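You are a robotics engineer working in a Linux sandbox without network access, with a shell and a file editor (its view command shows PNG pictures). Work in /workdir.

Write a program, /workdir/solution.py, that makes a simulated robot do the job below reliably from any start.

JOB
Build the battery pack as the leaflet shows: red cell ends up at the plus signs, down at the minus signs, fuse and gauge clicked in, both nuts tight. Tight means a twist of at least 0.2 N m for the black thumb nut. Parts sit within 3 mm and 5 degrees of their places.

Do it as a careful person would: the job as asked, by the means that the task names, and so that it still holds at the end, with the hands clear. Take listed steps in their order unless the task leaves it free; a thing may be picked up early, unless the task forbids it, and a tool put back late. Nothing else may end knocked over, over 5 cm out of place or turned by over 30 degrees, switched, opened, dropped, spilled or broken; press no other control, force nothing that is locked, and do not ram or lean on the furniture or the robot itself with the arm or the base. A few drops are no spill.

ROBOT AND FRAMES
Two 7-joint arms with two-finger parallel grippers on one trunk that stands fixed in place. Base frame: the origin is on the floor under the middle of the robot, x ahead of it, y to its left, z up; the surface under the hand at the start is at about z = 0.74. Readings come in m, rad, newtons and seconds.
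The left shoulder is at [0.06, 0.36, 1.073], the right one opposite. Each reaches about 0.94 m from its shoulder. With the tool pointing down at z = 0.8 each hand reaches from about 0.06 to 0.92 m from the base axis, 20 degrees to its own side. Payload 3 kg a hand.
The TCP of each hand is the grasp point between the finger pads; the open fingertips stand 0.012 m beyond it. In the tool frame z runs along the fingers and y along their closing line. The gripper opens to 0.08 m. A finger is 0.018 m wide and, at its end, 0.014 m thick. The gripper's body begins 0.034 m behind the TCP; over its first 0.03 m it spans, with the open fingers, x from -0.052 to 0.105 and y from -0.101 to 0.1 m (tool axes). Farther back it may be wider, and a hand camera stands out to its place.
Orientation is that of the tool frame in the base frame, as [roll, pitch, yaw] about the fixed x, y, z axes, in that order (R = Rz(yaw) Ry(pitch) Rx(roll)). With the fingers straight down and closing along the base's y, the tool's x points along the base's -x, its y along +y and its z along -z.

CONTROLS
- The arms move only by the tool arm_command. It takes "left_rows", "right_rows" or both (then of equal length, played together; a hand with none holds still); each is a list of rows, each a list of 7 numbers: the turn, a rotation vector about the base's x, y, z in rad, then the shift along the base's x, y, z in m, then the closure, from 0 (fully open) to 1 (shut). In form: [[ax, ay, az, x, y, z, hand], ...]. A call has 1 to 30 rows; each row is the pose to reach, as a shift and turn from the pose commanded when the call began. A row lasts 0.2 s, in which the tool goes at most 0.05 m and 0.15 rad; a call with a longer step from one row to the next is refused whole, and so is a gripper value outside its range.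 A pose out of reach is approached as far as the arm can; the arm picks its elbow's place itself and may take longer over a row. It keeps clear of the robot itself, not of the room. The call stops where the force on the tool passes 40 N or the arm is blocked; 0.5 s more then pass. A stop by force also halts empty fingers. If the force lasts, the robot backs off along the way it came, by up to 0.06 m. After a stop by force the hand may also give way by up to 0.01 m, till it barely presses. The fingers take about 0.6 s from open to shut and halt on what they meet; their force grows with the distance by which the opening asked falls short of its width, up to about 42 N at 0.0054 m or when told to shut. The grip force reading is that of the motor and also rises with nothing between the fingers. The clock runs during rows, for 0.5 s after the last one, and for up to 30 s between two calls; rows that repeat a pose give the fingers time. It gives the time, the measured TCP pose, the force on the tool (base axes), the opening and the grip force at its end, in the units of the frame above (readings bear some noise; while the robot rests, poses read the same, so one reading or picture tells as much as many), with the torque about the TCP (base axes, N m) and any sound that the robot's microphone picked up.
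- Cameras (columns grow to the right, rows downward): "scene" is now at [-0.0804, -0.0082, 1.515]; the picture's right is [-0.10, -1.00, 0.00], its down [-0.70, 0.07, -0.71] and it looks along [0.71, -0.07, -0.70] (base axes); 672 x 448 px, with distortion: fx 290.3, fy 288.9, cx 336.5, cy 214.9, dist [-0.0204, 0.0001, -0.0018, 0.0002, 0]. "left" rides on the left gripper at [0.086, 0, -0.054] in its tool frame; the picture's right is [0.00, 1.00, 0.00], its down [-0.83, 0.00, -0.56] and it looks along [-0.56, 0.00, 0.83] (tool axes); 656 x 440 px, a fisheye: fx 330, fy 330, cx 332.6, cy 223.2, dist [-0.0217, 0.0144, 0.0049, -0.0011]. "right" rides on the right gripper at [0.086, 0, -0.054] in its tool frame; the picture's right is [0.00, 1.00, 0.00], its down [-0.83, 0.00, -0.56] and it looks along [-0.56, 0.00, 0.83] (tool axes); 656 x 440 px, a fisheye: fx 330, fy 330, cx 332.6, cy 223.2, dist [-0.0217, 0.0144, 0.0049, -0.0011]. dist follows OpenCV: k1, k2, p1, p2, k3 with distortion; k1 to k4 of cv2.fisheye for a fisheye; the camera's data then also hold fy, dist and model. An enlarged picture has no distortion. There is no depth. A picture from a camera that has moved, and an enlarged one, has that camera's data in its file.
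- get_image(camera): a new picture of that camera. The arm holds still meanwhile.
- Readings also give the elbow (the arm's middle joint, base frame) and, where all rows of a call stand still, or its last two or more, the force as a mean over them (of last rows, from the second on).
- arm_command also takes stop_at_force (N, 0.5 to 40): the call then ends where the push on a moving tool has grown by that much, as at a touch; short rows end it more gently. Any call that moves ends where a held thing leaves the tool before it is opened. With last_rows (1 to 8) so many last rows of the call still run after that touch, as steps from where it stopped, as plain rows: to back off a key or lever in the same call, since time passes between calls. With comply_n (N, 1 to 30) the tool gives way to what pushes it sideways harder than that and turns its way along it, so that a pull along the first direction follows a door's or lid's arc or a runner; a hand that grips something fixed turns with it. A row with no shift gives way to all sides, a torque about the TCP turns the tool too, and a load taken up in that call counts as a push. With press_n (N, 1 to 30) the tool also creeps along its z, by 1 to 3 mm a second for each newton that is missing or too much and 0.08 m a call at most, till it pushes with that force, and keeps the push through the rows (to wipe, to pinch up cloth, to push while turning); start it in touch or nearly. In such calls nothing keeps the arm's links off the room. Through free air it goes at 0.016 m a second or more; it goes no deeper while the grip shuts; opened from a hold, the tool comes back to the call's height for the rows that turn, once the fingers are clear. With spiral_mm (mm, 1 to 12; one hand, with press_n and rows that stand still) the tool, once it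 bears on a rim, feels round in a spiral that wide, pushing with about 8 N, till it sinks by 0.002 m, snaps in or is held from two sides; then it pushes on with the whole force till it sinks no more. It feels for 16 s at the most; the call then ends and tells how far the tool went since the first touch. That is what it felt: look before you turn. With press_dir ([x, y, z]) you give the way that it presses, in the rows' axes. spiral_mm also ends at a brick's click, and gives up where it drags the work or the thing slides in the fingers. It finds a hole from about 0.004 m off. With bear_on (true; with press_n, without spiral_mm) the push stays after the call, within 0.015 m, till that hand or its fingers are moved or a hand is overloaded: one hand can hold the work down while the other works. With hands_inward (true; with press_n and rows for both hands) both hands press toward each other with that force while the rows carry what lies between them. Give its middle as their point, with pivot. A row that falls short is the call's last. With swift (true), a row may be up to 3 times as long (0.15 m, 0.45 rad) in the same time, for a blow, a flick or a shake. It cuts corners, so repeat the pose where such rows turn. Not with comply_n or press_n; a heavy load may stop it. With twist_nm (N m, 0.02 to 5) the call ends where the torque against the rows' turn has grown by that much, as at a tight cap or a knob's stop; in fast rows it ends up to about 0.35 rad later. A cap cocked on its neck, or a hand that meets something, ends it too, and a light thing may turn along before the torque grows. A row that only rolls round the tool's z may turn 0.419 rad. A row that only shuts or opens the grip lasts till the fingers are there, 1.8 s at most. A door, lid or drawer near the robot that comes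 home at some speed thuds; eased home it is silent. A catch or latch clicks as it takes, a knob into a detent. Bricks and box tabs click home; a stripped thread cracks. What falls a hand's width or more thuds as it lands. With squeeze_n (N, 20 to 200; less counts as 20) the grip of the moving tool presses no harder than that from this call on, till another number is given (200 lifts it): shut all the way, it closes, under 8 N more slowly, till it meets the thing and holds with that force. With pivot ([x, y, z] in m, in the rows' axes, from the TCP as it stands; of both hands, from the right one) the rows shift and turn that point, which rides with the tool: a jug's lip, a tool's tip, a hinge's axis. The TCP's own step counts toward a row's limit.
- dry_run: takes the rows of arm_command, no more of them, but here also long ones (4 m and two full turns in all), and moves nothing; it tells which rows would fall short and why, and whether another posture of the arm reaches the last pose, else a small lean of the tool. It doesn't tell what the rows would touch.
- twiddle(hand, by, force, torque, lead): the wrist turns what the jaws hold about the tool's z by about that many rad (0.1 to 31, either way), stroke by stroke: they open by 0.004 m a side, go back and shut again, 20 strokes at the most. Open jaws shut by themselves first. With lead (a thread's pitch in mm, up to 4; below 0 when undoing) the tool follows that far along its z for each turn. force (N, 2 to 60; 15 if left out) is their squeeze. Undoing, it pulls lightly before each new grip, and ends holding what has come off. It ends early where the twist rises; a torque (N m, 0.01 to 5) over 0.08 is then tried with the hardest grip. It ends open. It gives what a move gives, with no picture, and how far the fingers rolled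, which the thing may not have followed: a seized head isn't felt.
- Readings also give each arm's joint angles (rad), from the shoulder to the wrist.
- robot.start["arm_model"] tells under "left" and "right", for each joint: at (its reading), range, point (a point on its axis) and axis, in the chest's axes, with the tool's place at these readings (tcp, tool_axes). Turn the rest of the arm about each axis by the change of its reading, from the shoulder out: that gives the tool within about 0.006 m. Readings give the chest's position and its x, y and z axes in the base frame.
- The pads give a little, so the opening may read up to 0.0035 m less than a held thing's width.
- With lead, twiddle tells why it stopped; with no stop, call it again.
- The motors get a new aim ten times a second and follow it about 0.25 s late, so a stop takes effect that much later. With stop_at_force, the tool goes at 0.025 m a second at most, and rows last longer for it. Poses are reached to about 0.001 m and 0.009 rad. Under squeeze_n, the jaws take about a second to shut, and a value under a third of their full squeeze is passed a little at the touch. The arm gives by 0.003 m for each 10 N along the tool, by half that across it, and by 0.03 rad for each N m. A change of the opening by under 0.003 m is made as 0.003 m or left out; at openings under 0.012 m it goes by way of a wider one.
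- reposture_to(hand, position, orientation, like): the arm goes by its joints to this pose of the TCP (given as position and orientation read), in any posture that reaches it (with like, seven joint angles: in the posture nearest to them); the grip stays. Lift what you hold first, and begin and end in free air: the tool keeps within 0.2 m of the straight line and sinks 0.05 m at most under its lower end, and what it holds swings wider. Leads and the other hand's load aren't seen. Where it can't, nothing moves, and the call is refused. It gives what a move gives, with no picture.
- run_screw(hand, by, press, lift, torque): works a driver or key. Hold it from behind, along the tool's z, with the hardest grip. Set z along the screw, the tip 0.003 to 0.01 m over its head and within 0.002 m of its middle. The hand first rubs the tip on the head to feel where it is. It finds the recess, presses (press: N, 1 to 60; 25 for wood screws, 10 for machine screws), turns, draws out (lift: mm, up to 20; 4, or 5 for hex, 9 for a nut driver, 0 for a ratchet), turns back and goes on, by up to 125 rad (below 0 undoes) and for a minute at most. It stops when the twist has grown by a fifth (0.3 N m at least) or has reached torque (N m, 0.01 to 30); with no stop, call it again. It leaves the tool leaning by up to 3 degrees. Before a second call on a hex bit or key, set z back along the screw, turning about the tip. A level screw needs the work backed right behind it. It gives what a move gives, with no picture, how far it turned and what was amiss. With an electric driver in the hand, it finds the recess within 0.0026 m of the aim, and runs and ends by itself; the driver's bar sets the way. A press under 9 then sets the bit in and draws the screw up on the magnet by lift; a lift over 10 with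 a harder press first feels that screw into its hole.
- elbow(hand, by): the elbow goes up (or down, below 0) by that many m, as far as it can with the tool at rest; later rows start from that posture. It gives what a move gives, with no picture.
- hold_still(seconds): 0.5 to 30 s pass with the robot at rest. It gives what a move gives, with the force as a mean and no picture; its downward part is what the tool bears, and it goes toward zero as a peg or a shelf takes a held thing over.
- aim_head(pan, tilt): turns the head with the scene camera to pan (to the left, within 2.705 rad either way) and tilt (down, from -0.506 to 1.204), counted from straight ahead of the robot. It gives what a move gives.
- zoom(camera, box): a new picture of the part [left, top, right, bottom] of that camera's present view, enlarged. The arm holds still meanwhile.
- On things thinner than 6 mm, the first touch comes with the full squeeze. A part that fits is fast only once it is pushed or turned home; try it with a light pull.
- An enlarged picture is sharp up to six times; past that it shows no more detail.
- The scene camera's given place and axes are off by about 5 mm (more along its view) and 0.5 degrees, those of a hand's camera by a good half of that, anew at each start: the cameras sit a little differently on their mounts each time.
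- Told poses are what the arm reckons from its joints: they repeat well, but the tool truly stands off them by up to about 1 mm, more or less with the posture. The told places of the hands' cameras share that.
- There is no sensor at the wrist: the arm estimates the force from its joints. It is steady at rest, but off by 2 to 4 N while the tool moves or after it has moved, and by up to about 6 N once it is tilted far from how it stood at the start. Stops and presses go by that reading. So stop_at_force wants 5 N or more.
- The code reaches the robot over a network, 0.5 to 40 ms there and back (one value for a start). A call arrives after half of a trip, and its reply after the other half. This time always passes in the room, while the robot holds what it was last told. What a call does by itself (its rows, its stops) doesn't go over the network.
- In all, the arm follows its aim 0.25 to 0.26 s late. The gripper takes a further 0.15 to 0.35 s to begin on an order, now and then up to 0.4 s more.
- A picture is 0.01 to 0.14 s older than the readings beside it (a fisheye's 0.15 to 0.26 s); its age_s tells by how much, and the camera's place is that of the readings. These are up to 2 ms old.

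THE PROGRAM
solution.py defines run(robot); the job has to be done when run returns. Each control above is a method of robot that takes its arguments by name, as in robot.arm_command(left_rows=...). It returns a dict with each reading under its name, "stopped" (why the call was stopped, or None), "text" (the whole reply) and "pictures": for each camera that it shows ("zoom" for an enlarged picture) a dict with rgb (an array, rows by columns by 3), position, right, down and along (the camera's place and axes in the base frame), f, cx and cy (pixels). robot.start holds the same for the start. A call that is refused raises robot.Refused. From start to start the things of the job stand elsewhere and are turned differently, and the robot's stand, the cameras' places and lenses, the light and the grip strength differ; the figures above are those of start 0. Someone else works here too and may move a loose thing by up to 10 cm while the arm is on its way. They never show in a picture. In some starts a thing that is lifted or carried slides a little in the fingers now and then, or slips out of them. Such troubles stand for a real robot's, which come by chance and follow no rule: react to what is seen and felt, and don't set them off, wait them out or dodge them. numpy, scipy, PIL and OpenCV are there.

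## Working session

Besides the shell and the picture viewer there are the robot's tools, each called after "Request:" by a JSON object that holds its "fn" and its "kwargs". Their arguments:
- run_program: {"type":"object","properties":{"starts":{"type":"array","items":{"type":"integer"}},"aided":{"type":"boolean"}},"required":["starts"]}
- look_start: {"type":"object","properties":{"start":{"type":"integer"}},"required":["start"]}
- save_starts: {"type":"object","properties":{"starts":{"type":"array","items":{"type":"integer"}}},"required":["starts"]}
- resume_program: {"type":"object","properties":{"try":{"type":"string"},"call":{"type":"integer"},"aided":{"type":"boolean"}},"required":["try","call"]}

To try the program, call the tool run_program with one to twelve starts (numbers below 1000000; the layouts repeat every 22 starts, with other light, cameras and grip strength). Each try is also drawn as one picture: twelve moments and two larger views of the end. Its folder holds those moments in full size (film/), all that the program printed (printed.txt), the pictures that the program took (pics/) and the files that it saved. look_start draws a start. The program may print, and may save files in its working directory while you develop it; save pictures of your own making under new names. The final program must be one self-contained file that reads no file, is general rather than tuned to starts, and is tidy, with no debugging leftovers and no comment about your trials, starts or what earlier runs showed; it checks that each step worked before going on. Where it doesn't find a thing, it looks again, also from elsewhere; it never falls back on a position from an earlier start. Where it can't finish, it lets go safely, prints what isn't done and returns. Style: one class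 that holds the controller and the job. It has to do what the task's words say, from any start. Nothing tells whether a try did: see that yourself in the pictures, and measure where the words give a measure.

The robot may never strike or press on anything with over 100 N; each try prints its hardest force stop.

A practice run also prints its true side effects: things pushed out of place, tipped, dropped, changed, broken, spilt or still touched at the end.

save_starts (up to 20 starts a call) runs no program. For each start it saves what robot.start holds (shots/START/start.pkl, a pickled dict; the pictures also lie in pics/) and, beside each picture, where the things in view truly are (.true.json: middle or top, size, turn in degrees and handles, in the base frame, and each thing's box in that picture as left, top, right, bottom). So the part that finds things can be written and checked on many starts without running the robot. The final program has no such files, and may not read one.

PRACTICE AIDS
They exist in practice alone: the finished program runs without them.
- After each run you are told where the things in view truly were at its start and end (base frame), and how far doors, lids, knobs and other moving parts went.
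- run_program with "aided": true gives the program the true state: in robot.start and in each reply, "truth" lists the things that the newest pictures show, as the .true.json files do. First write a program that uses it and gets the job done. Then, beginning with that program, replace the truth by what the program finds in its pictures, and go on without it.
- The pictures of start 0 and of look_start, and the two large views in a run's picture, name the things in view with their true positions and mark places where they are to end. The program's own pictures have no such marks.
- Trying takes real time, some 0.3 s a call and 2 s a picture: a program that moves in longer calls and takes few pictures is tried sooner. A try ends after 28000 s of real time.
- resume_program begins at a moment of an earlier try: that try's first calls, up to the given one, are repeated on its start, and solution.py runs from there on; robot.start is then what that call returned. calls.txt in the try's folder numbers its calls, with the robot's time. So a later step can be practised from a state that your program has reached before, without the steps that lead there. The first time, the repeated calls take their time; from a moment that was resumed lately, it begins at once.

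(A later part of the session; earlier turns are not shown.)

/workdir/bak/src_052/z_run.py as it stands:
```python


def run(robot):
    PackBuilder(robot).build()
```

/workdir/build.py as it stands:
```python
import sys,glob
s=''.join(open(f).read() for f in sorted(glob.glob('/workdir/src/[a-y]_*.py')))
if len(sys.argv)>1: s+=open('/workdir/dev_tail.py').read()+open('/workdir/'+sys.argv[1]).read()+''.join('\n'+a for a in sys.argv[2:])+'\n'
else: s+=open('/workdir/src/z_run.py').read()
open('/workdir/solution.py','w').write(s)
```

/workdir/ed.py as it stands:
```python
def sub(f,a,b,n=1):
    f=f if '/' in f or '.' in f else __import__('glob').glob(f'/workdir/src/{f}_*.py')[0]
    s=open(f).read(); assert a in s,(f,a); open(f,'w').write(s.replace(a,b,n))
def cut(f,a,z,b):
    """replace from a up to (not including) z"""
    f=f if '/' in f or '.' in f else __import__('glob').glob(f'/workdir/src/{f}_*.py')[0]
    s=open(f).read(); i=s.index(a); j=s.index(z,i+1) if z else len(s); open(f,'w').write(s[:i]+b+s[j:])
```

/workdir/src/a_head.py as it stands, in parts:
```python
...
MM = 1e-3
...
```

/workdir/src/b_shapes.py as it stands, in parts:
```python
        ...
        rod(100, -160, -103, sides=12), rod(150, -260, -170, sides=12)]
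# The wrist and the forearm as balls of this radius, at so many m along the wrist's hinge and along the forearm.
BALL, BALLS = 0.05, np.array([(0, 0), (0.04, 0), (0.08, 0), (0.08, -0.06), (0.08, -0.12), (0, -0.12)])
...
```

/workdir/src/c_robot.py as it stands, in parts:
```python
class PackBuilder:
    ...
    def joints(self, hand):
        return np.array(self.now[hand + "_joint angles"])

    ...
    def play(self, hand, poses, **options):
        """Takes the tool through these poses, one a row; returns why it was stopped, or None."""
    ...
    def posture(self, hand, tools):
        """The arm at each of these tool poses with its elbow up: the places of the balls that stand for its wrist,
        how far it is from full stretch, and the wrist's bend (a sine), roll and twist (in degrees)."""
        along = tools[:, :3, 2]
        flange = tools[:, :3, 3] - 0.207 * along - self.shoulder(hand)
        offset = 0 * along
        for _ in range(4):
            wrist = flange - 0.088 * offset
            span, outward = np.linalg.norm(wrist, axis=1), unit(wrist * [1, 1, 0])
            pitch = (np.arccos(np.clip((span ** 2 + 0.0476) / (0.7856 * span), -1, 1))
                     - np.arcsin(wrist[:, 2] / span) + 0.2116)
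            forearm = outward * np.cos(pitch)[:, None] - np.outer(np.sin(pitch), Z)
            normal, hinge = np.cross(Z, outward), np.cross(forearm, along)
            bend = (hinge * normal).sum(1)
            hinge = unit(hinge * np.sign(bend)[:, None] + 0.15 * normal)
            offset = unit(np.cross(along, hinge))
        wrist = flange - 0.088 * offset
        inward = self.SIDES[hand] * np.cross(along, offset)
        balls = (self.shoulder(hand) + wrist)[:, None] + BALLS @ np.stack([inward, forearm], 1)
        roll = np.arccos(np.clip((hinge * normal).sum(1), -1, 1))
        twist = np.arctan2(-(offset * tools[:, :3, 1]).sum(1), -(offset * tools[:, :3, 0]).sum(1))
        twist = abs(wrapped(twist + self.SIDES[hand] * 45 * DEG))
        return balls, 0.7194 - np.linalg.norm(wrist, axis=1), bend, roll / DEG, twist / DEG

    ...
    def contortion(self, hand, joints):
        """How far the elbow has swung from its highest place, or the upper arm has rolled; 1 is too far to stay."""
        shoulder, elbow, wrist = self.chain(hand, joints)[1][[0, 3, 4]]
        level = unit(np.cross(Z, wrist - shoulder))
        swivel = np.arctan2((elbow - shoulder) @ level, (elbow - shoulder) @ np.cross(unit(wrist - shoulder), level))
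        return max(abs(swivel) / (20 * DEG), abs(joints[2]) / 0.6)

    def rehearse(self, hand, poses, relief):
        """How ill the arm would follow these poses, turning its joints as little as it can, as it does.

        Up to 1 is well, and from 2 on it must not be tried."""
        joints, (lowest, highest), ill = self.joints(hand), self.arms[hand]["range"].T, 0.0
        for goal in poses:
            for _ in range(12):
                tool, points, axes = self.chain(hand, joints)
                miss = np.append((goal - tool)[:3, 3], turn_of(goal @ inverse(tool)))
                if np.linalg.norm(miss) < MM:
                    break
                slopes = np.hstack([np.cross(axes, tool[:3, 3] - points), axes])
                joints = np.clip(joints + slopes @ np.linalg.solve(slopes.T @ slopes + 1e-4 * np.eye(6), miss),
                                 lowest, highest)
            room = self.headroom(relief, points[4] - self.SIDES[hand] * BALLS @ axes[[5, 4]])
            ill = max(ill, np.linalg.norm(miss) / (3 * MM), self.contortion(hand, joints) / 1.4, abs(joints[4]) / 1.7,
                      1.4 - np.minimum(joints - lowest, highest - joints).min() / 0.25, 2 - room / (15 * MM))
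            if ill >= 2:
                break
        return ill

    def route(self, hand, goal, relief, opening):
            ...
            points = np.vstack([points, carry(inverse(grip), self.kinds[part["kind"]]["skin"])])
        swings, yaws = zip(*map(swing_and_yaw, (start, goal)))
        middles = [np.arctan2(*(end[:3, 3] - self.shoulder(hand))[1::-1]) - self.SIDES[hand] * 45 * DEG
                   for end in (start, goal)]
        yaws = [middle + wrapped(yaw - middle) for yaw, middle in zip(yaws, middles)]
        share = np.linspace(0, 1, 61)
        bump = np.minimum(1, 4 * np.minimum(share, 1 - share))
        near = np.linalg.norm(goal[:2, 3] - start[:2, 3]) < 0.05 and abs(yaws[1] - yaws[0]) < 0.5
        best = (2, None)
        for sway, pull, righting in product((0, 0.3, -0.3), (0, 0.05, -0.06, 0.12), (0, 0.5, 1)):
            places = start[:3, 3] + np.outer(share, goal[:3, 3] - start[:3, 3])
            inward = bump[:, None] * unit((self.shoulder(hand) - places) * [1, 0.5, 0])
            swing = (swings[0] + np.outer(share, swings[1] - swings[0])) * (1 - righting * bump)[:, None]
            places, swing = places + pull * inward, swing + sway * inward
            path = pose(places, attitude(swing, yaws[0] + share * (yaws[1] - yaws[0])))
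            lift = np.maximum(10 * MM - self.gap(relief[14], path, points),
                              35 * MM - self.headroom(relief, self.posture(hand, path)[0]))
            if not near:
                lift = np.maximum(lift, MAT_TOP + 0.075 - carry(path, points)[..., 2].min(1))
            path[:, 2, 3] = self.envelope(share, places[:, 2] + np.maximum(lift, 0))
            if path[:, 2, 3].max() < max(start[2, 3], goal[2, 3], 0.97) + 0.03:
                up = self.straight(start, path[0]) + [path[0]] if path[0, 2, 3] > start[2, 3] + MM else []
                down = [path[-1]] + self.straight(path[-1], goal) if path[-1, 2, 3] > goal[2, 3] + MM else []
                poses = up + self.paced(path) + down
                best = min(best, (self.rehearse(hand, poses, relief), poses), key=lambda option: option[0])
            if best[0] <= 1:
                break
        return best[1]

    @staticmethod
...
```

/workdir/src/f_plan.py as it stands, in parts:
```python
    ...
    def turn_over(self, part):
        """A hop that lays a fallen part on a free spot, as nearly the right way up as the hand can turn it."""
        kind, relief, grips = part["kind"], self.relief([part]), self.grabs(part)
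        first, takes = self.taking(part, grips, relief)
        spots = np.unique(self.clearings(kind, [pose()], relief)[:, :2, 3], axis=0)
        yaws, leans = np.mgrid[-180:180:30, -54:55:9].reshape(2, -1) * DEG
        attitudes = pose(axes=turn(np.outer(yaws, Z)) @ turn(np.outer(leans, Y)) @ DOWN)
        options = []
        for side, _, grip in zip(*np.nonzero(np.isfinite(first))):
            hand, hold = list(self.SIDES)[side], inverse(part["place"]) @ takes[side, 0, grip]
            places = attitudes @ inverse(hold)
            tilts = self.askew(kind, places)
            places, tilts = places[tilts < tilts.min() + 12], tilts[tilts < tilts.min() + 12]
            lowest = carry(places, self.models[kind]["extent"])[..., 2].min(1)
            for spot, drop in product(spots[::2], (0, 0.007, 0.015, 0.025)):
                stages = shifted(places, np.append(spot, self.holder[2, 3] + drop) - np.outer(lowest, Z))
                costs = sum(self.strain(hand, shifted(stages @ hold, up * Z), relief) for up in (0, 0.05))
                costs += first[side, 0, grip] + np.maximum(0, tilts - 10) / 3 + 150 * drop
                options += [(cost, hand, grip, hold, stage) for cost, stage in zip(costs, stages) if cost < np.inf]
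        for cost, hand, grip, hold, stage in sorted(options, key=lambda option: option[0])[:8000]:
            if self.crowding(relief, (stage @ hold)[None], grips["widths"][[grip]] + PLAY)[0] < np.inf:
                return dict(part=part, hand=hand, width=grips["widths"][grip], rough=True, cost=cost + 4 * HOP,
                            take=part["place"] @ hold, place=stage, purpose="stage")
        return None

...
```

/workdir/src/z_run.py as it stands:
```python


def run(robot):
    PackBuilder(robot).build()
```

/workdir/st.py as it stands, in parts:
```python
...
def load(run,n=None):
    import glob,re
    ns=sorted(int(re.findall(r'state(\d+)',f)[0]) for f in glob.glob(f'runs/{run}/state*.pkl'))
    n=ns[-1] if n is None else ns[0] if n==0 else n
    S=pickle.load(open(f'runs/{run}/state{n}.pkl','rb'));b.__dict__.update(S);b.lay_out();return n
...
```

```bash
cd /workdir && python - <<'E'
from ed import *
sub('c','''            ill = max(ill, np.linalg.norm(miss) / (3 * MM), self.contortion(hand, joints) / 1.4, abs(joints[4]) / 1.7,
                      1.4 - np.minimum(joints - lowest, highest - joints).min() / 0.25, 2 - room / (15 * MM))
''','''            spare, play = REACH - np.linalg.norm(points[4] - points[0]), np.minimum(joints - lowest, highest - joints)
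            ill = max(ill, np.linalg.norm(miss) / (3 * MM), 2 - room / (15 * MM), 2.3 - spare / (5 * MM),
                      1.4 - play.min() / 0.25, self.contortion(hand, joints) / 1.4, abs(joints[4]) / 1.7)
''')
sub('c','0.7194 - np.linalg','REACH - np.linalg')
sub('b','# The wrist and the forearm as balls','REACH = 0.7194   # from the shoulder to the wrist at full stretch\n# The wrist and the forearm as balls')
sub('c','''                best = min(best, (self.rehearse(hand, poses, relief), poses), key=lambda option: option[0])
            if best[0] <= 1:
                break
        return best[1]
''','''                ill = self.rehearse(hand, poses, relief)
                if ill <= 1:
                    return poses
                options += [(ill + 0.3 * abs(sway) + abs(pull) + 0.05 * righting, poses)] * int(ill < 2)
        return min(options, key=lambda option: option[0])[1] if options else None
''')
sub('c','        best = (2, None)\n','        options = []\n')
E
python - <<'E'
import numpy as np,pickle
M=pickle.load(open('/workdir/shots/0/start.pkl','rb'))['arm_model']['right'];P=np.array(M['point']);print(np.linalg.norm(P[3]-P[1])+np.linalg.norm(P[4]-P[3]))
E
export OMP_NUM_THREADS=1; python q3.py a $(seq 0 10) > v/q2a.txt 2>&1 & python q3.py a $(seq 11 21) > v/q2b.txt 2>&1; wait; cat v/q2a.txt v/q2b.txt
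```

```text
0.719297706600262
0 [ 0.78 -0.  ] 21 hops fraL14/14(0.1) linL30/30(1.6) linL30/30~>s(7.0) linL0/0(0.2) boaR19/22(1.7) fusL46/38>n(7.6) fusR14/14(0.2) gauR0/0>s(7.4) gauL45/45>n(4.4) gauL14/14(0.1) hooR7/7(0.9) nutR0/0(0.0) nutR22/22(0.3)
1 [0.78 0.  ] 24 hops holL0/0>s(3.0) linR30/30>s(4.2) holL0/0(0.0) fraL14/14(0.1) linL0/0(0.1) linR0/0(0.2) boaR14/14(0.7) fusR22/22~>s(13.7) fusL50/37>n(6.5) fusR14/14(0.2) gauR15/15~>s(11.3) gauL45/45>n(4.4) gauL14/14(0.1) hooR14/14(0.1) nutR0/0(0.0) nutR22/22(0.3)
2 [0.73 0.  ] 20 hops fraL23/22(3.9) linL0/0(0.0) linL0/0(0.0) boaR0/0(0.0) fusR22/22~>s(13.3) fusL50/37>n(6.7) fusR0/0(0.0) gauR31[b-0.28 r15 t71]/50>n(6.0) gauL7/7(0.1) hooR0/0(0.0) nutR0/0(0.0) nutR7/7(0.0)
3 [ 0.67 -0.1 ] 21 hops fraL8/7(0.5) linL0/0(0.0) linL0/0(0.0) boaR10/7(0.2) fusL22/22~>s(13.1) fusL50/37>n(6.6) fusR0/0(0.0) gauR0/0>s(7.8) gauL45/45>n(4.8) gauL0/0(0.0) hooR0/0(0.0) nutR0/0(0.0) nutR0/0(0.0)
4 [ 0.82 -0.1 ] 27 hops holR7/7>s(3.1) linR42/42~>s(7.9) holR7/7(0.1) celL0/0>n(3.1) celL30/30(3.3) celL0/0>n(3.5) fraL22/22>s(11.8) fraL38/38(5.5) linR14/14(0.7) linR30/30(1.7) boaR20/22(0.5) fusR0/0>s(11.1) fusR46/38[b-0.23 r18 t36]>n(8.1) fusR14/14(0.5) gauR45/45>n(5.1) gauR7/7(0.0) hooR30/30[b-0.00 r16 t56]>s(5.2) hooR14/14(1.6) nutR7/7(0.0) nutR22/22(0.4)
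5 [ 0.78 -0.1 ] 23 hops linR7/7>s(4.2) fraL14/14>s(3.4) fraR7/7(0.0) linR0/0(0.0) linR0/0(0.0) boaR6/0(0.1) fusR22/22~>s(14.8) fusR50[b0.23 r63 t5]/34[b-0.24 r17 t39]>n(8.3) fusR0/0(0.0) gauR13/15>s(10.3) gauL45/45>n(5.1) gauR0/0(0.0) hooR0/0(0.0) nutR0/0(0.0) nutR14/14(0.2)
6 [ 0.77 -0.1 ] 21 hops fraL30/30(4.9) linR0/0(0.0) linR14/14(0.5) boaR12/7(0.2) fusR15/15>s(11.5) fusR46/38[b-0.34 r15 t41]>n(8.3) fusR0/0(0.0) gauR15/15>s(8.0) gauL45/45>n(4.8) gauR0/0(0.0) hooR0/0(0.0) nutR0/0(0.0) nutR0/0(0.0)
7 [ 0.67 -0.15] 20 hops fraL7/7(0.0) linR7/7(0.1) linR0/0(0.5) boaR0/0(2.0) fusR15/15>s(13.5) fusR50[b0.30 r58 t24]/34[b-0.47 r6 t45]>n(10.2) fusR0/0(0.0) gauR45/45>n(4.8) gauR0/0(0.0) hooR0/0(0.0) nutR0/0(0.0) nutR0/0(0.0)
8 [ 0.67 -0.05] 21 hops fraL15/14(1.3) linL0/0(0.0) linR7/7(0.3) boaR11/7(0.3) fusR22/22[b-0.16 r16 t42]~>s(14.1) fusL50/37>n(7.0) fusR0/0(0.0) gauR15/15>s(8.4) gauL45/45>n(4.3) gauL0/0(0.0) hooR0/0(0.0) nutR0/0(0.0) nutR38/38(2.2)
9 [ 0.72 -0.  ] 21 hops fraL7/7(0.1) linL0/0(0.0) linL14/14(0.6) boaR0/0(0.0) fusL30/30>s(12.3) fusL46/38>n(7.3) fusR0/0(0.0) gauR20/40~>s(12.0) gauL45/45>n(4.7) gauL0/0(0.0) hooR8/7(0.3) nutR0/0(0.0) nutR0/0(0.0)
10 [0.77 0.05] 22 hops fraL7/7(0.0) linL0/0(0.0) linR30/30(1.9) boaL14/14(0.1) fusR15/15>s(12.3) fusL50/37>n(7.9) fusR22/22(1.3) gauR17/15>s(8.9) gauL45[b0.28 r57 t16]/45>n(4.9) gauL0/0(0.0) hooR14/14>s(3.4) hooL7/7(0.0) nutR7/7(0.0) nutR30/30(1.1)
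11 [0.78 0.05] 22 hops fraL7/7(0.0) linL7/7(0.5) linL14/14(1.2) boaL14/14(0.2) fusR30/30~>s(15.1) fusL46[b0.27 r59 t15]/38>n(8.8) fusR22/22(1.4) gauR0/0>s(7.4) gauL45/45>n(4.4) gauL0/0(0.0) hooR7/7>s(3.2) hooL7/7(0.0) nutR7/7(0.0) nutR30/30(1.2)
12 [0.68 0.  ] 21 hops fraL7/7(0.0) linR0/0(0.0) linL0/0(0.0) boaL0/0(0.0) fusR22/22~>s(13.6) fusL50/34>n(7.0) fusR0/0(0.0) gauR15/15~>s(10.3) gauL45/45>n(4.3) gauL0/0(0.0) hooR0/0(0.1) nutR0/0(0.0) nutR0/0(0.0)
13 [ 0.73 -0.1 ] 22 hops linR6/6~>s(5.5) fraL14/14(0.2) linR0/0(0.0) linR7/7(0.1) boaR0/0(0.0) fusR15/15>s(11.9) fusR50/34[b-0.34 r14 t42]>n(8.1) fusR0/0(0.0) gauR0/0>s(7.9) gauL45/45>n(4.8) gauL14/14(0.3) hooR0/0(0.0) nutR0/0(0.0) nutR0/0(0.0)
14 [0.72 0.05] 21 hops linL14/14>s(3.2) fraL7/7(0.1) linL0/0(0.0) linR7/7(0.0) boaR9/0(0.2) fusR34[b0.50 r35 t147]/34>s(14.1) fusL50[b0.22 r63 t7]/34>n(8.1) fusR7/7(0.0) gauL45/45>n(4.3) gauL0/0(0.0) hooR0/0(0.1) nutR0/0(0.0) nutR14/14(0.1)
15 [0.72 0.05] 20 hops fraL7/7(0.0) linL0/0(0.0) linR7/7(0.1) boaL5/0(0.0) fusR15/15>s(10.5) fusL50/37>n(7.4) fusR7/7(0.0) gauR50/40>n(4.9) gauR7/7(0.0) hooR0/0(0.0) nutR0/0(0.0) nutR14/14(0.2)
16 [ 0.67 -0.05] 20 hops fraL7/7(0.0) linR0/0(0.0) linL0/0(0.0) boaL16/7(0.0) fusR22/22~>s(15.6) fusL50[b0.25 r62 t92]/37>n(7.9) fusR0/0(0.0) gauR42/45>n(5.9) gauR0/0(0.0) hooR0/0(0.0) nutR0/0(0.0) nutR0/0(0.0)
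17 [0.77 0.05] 21 hops holL0/0>s(3.0) fusL46/38>n(9.1) holL0/0(0.0) fraL8/7(0.0) linL0/0(0.0) linR30/30(1.7) boaL6/0(0.2) fusR22/22(1.3) gauL45/45>n(5.3) gauL0/0(0.0) hooR22/22(0.4) nutR7/7(0.0) nutR30/30(1.1)
18 [ 0.77 -0.05] 24 hops holR0/0>s(3.0) linL30/30>s(5.1) holR0/0(0.0) fraL30/30(4.9) linR0/0(0.0) linL30/30(1.3) boaR9/0(0.0) fusR0/0>s(10.3) fusR50/34[b-0.19 r28 t33]>n(7.3) fusR0/0(0.0) gauR0/0>s(8.0) gauR45/45>n(5.0) gauR0/0(0.0) hooR0/0(0.0) nutR0/0(0.0) nutR30/30(1.6)
19 [ 0.82 -0.1 ] 23 hops celR38/38(2.9) celL0/0>n(3.5) fraL38/38(6.2) linR14/14(0.7) linR30/30(1.8) boaR22/22(0.5) fusR30/30~>s(14.1) fusR50/37[b-0.20 r19 t36]>n(7.7) fusR14/14(0.5) gauR30/54~>s(16.4) gauR6/0>s(8.9) gauR45/45>n(5.7) gauR7/7(0.0) hooR30/30(1.0) nutR7/7(0.0) nutR22/22(0.3)
20 [0.73 0.  ] 22 hops fraL7/7(0.0) linL0/0(0.0) linL14/14(0.2) boaR0/0(0.0) fusR0/0~>s(12.8) fusL0/0>s(9.8) fusL50/37>n(6.7) fusR0/0(0.0) gauR0/0~>s(10.2) gauL45/45>n(4.4) gauL0/0(0.0) hooR0/0(0.0) nutR0/0(0.0) nutR7/7(0.0)
21 [0.67 0.05] 19 hops fraL7/7(0.0) linR0/0(0.0) linL0/0(0.0) boaL3/0(0.0) fusR15/15>s(11.4) fusL50/34>n(7.6) fusR0/0(0.0) gauR1/0(0.0) hooR0/0(0.0) nutR0/0(0.0) nutR0/0(0.0)
```

```bash
cd /workdir && cp -r src bak/src_054 && python build.py full.py && wc -l src/* solution.py && cat full.py && cat dev_tail.py
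```

```text
   187 src/a_head.py
   195 src/b_shapes.py
   403 src/c_robot.py
   155 src/d_vision.py
   326 src/e_survey.py
   142 src/f_plan.py
   177 src/g_handle.py
   175 src/h_plug.py
   220 src/i_job.py
     4 src/z_run.py
  2131 solution.py
  4115 total
def run(robot):
    b = Dev(robot)
    try:
        b.build()
    except Exception:
        print(traceback.format_exc()[-1200:])
    b.save('end'); b.dump(); print('real', int(time.time() - b.t0), 'sim', int(b.now['time']), 'calls', b.count, 'room', b.least_room, 'offset', b.offset['left'] * 1e3)


import pickle, os, time, sys, traceback
np.set_printoptions(precision=1, suppress=True, linewidth=170)
def lean_of(t): return int(round(np.linalg.norm(swing_and_yaw(t)[0]) / DEG))
class Dev(PackBuilder):
    count = 0
    KEEP = ('arm_model', 'holder', 'offset', 'skew', 'mount', 'parts', 'held', 'aim', 'closure', 'arrivals', 'leaflet', 'mat_colour', 'count', 'lens')
    def __init__(self, robot, state=None):
        global print
        print = lambda *a, p=print: (self.out.write('PRINT ' + ' '.join(map(str, a)) + '\n'), p(f'[{self.count}]', *a))
        self.out = open('log.txt', 'w'); self.fits = []; self.views = []; self.t0 = time.time(); self.quiet = 0
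        self.arm_model = robot.start.get('arm_model')
        if state:
            S = pickle.load(open(state, 'rb')); start = robot.start
            robot.start = dict(start, pictures=S['lens'], arm_model=S['arm_model']); robot.start.setdefault('chest position', [0.0003, 0.0001, 1.0728])
        super().__init__(robot)
        if state:
            self.__dict__.update(S); self.lay_out()
            if 'holder' in self.missing(): self.parts.insert(0, dict(kind='holder', place=self.holder, built=True, failed=[]))
    def save(self, why=''):
        pickle.dump({k: getattr(self, k) for k in self.KEEP}, open(f'state{self.count}.pkl', 'wb')); self.say('STATE', self.count, why)
    def say(self, *a, loud=False):
        t = ' '.join(f'{x:.2f}' if isinstance(x, (float, np.floating)) else str(x) for x in a)
        self.out.write(f"[{self.count} {self.now['time']:.0f}s] {t}\n"); self.out.flush()
        if loud: print(t)
    def loc(self, p):
        q = inverse(self.holder) @ p
        return f"{q[:3, 3] * 1e3} tilt {np.degrees(np.arccos(min(1, abs(q[2, 2])))):.1f} yaw {np.degrees(np.arctan2(*q[1::-1, 0 if abs(q[2, 0]) < .8 else 2])):.1f}"
    def call(self, control, **arguments):
        reply = super().call(control, **arguments)
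        self.count += 1
        extra = {k: v for k, v in reply.items() if k not in ('text', 'pictures', 'truth', 'time', 'stopped') and not k.startswith(('left', 'right', 'chest', 'head')) and v}
        extra.pop('stop', 0); extra = {k: v for k, v in extra.items() if not k.startswith(('stop', 'the left tool', 'the right tool'))}
        if reply.get('stopped') and 'stop_at_force' not in arguments or extra: self.say('  reply:', str(reply.get('stopped')).split('): ')[-1].split(';')[0][:120], str(extra)[:300])
        self.last = reply
        for h in self.SIDES:
            if h + '_rows' in arguments and self.arm_model and self.last_relief and self.holder is not None: self.wristlog(h)
        if control in ('elbow', 'reposture_to'): h = arguments['hand']; self.say('  ' + control, h, self.contortion(h, self.joints(h)), np.array(self.now[h + '_joint angles']), 'tool moved', np.linalg.norm((self.tool(h) - self.aim[h])[:3, 3]) * 1e3)
        return reply
    last_relief = None; least_room = (1, 0)
    def relief(self, *a, **k):
        r = super().relief(*a, **k)
        if sys._getframe(1).f_code.co_name == 'surroundings': self.last_relief = r
        return r
    def rehearse(self, *a):
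        r = super().rehearse(*a); self.ills.append(round(r, 1)); return r
    def route(self, hand, *a):
        self.ills = []; r = super().route(hand, *a)
        if len(self.ills) != 1 or self.ills[0] > 1: self.say('  route', hand, r is not None, self.ills)
        return r
    def wristlog(self, h):
        M = self.arm_model[h]; T = np.eye(4); J = []
        for p, a, q0, q in zip(M['point'], M['axis'], M['at'], self.now[h + '_joint angles']):
            p, a = np.array(p), unit(np.array(a)); J.append((carry(T, p) + [0, 0, 1.0728], T[:3, :3] @ a)); R = turn(a * (q - q0)); T = T @ pose(p - R @ p, R)
        guess = self.posture(h, self.tool(h)[None])[0][0]; hinge = J[5][1] * np.sign(M['axis'][5][1]) * -self.SIDES[h]; fore = J[4][1] * np.sign(M['axis'][4][0])
        balls = J[4][0] + BALLS @ np.array([hinge, fore]); real, told = self.headroom(self.last_relief, balls), self.headroom(self.last_relief, guess)
        self.least_room = min(self.least_room, (round(float(real), 3), self.count))
        if min(real, told) < 0.025: self.say('  wrist', h, 'room', real * 1e3, 'model', told * 1e3, 'lean', lean_of(self.tool(h)), 'ball off', (balls - guess)[2] * 1e3)
    def view_of(self, hand, picture):
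        v = super().view_of(hand, picture); v['number'] = self.count + 0; v['age'] = picture.get('age_s', 0); v['width'] = self.opening(hand)
        self.views.append({k: x for k, x in v.items() if k not in ('log', 'screens')})
        return v
    def fit(self, model, place, views, others=(), *a, **k):
        r = super().fit(model, place, views, others, *a, **k)
        if not self.quiet:
            name = lambda m: next((n for n, x in self.models.items() if x is m), None)
            self.fits.append(dict(view=[v['number'] for v in views], kind=name(model), start=place, place=r[0], share=r[1], others=[(name(m), p) for m, p in others if name(m)]))
            d = r[0] @ inverse(place)
            if not self.mute: self.say('    fit', name(model), 'v', *[v['number'] for v in views], r[1], 'moved', (r[0][:3, 3] - place[:3, 3]) * 1e3, turn_of(d) / DEG)
        return r
    def hush(name):
        def f(self, *a, **k):
            self.quiet += 1
            try: return getattr(PackBuilder, name)(self, *a, **k)
            finally: self.quiet -= 1
        return f
    scan, calibrate, find_leaflet, find_holder = map(hush, ('scan', 'calibrate', 'find_leaflet', 'find_holder'))
    def study(self, kind, place, *a):
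        r = super().study(kind, place, *a); self.say('  study', kind, self.loc(r[0]), r[1]); return r
    def forget(self, part):
        self.say('FORGET', part['kind'], self.loc(part['place']), loud=True); super().forget(part)
        self.say('  now', self.parts[-1]['kind'], self.loc(self.parts[-1]['place']), 'missing', self.missing(), loud=True)
    def lower(self, hand, goal, *a, **k):
        r = super().lower(hand, goal, *a, **k)
        self.say('  lower', 'STOP' if self.last['stopped'] else '', 'short', r * 1e3, 'xy', (self.tool(hand) - goal)[:2, 3] * 1e3, 'F', np.array(self.now[hand + '_ft_force'])); return r
    def press(self, hand, force, *a, **k):
        t = self.tool(hand); r = super().press(hand, force, *a, **k)
        self.say('  press', force, k, 'moved', (self.tool(hand) - t)[:3, 3] * 1e3, 'F', np.array(self.now[hand + '_ft_force'])); return r
    def set_jaws(self, hand, o):
        super().set_jaws(hand, o); self.screwing or self.say('  jaws', o * 1e3, '->', self.opening(hand) * 1e3)
    def perform(self, hop, *a):
        self.save()
        self.say('HOP', hop['part']['kind'], hop['hand'], hop['purpose'], 'rough' * int(hop['rough']), 'cost', hop['cost'], 'lean', lean_of(hop['take']), lean_of(hop['place'] @ inverse(hop['part']['place']) @ hop['take']), 'from', self.loc(hop['part']['place']), 'real', int(time.time() - self.t0))
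        r = super().perform(hop, *a)
        self.say('  ended', self.loc(hop['part']['place']), 'built' * bool(hop['part']['built'])); return r
    def adjust(self, scene, spread, *a, **k):
        r = super().adjust(scene, spread, *a, **k)
        if len(spread) == 18: self.lined = scene(r[0]), r[0], r[1]
        return r
    def line_up(self, hand, base, k, hands):
        r = super().line_up(hand, base, k, hands); sights, values, share = self.lined
        name = lambda m: next((n for n, x in self.models.items() if x is m), None)
        for m, p, v, o in sights:
            self.fits.append(dict(view=[v['number']], kind=name(m), start=p, place=p, share=share, others=[(name(m), p) for m, p in o if name(m)]))
        q = inverse(base['place'] @ k) @ self.tool(hand) @ inverse(self.held[hand][1]) @ pose(-6.9 * MM * Z)
        self.say('  line_up', share, 'tip', q[:3, 3] * 1e3, turn_of(q) / DEG, 'values', values / spreads(np.ones(18))); return r
    feeding = film = None
    def feed(self, hand, home, *a):
        self.feeding = home; self.trace = []
        try: r = super().feed(hand, home, *a)
        finally: self.feeding = None; self.say('  fed', ' '.join(self.trace))
        self.say('  feed ->', r); return r
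    def play(self, hand, poses, **k):
        r = super().play(hand, poses, **k)
        if self.screwing is not None and 'twist_nm' in k:
            f = self.force(hand); self.screwing.append(f"{self.now[hand + '_ft_torque'][2]:.2f}({np.hypot(*f[:2]):.0f},{f[2]:.0f})" + (f"!{np.linalg.norm(turn_of(inverse(poses[0]) @ self.tool(hand))) / DEG:.0f}" if r else ''))
        if self.feeding is not None:
            H = self.holder[:3, :3].T; o = H @ (self.tool(hand) - self.feeding)[:3, 3] * 1e3; f = H @ self.force(hand)
            self.trace.append(f'{o[2]:.1f}:{f[2]:.0f}({o[0]:.1f},{o[1]:.1f}|{f[0]:.0f},{f[1]:.0f})')
            if self.film and f[2] > self.film:
                keep = self.now; self.film = f[2] + 4; [self.snap(h, self.feeding[:3, 3] - 0.012 * Z, 0.028) for h in self.SIDES]; self.now = keep; self.trace.append(f'<{self.count}>')
        return r
    def check_grip(self, hand, *a):
        g = self.held[hand][1]; n = len(self.fits); self.mute = 1
        try: super().check_grip(hand, *a)
        finally:
            self.mute = 0; d = inverse(self.held[hand][1]) @ inverse(inverse(g))
            self.say('  grip', self.held[hand][0]['kind'], 'v', a[0]['number'], 'best', max(f['share'] for f in self.fits[n:]), 'n', len(self.fits) - n, 'moved', (inverse(self.held[hand][1]) - inverse(g))[:3, 3] * 1e3, turn_of(d) / DEG)
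    mute = 0
    def locate(self, part, place, views):
        self.mute = 1; r = super().locate(part, place, views); self.mute = 0
        self.say('  locate v', *[v['number'] for v in views], r[1], self.loc(r[0]), 'off', self.apart(part['kind'], r[0], place)[0] * 1e3); return r
    def screw_on(self, *a):
        self.screwing = []
        try: super().screw_on(*a)
        finally: self.say('  strokes', ' '.join(self.screwing)); self.screwing = None
    screwing = None
    def park(self, hand):
        self.say('PARK', loud=True); super().park(hand)
    def dump(self):
        keep = {k: v for k, v in self.__dict__.items() if k in ('holder', 'offset', 'skew', 'mount', 'parts', 'views', 'fits', 'held')}
        pickle.dump(keep, open('dump.pkl', 'wb'))
```

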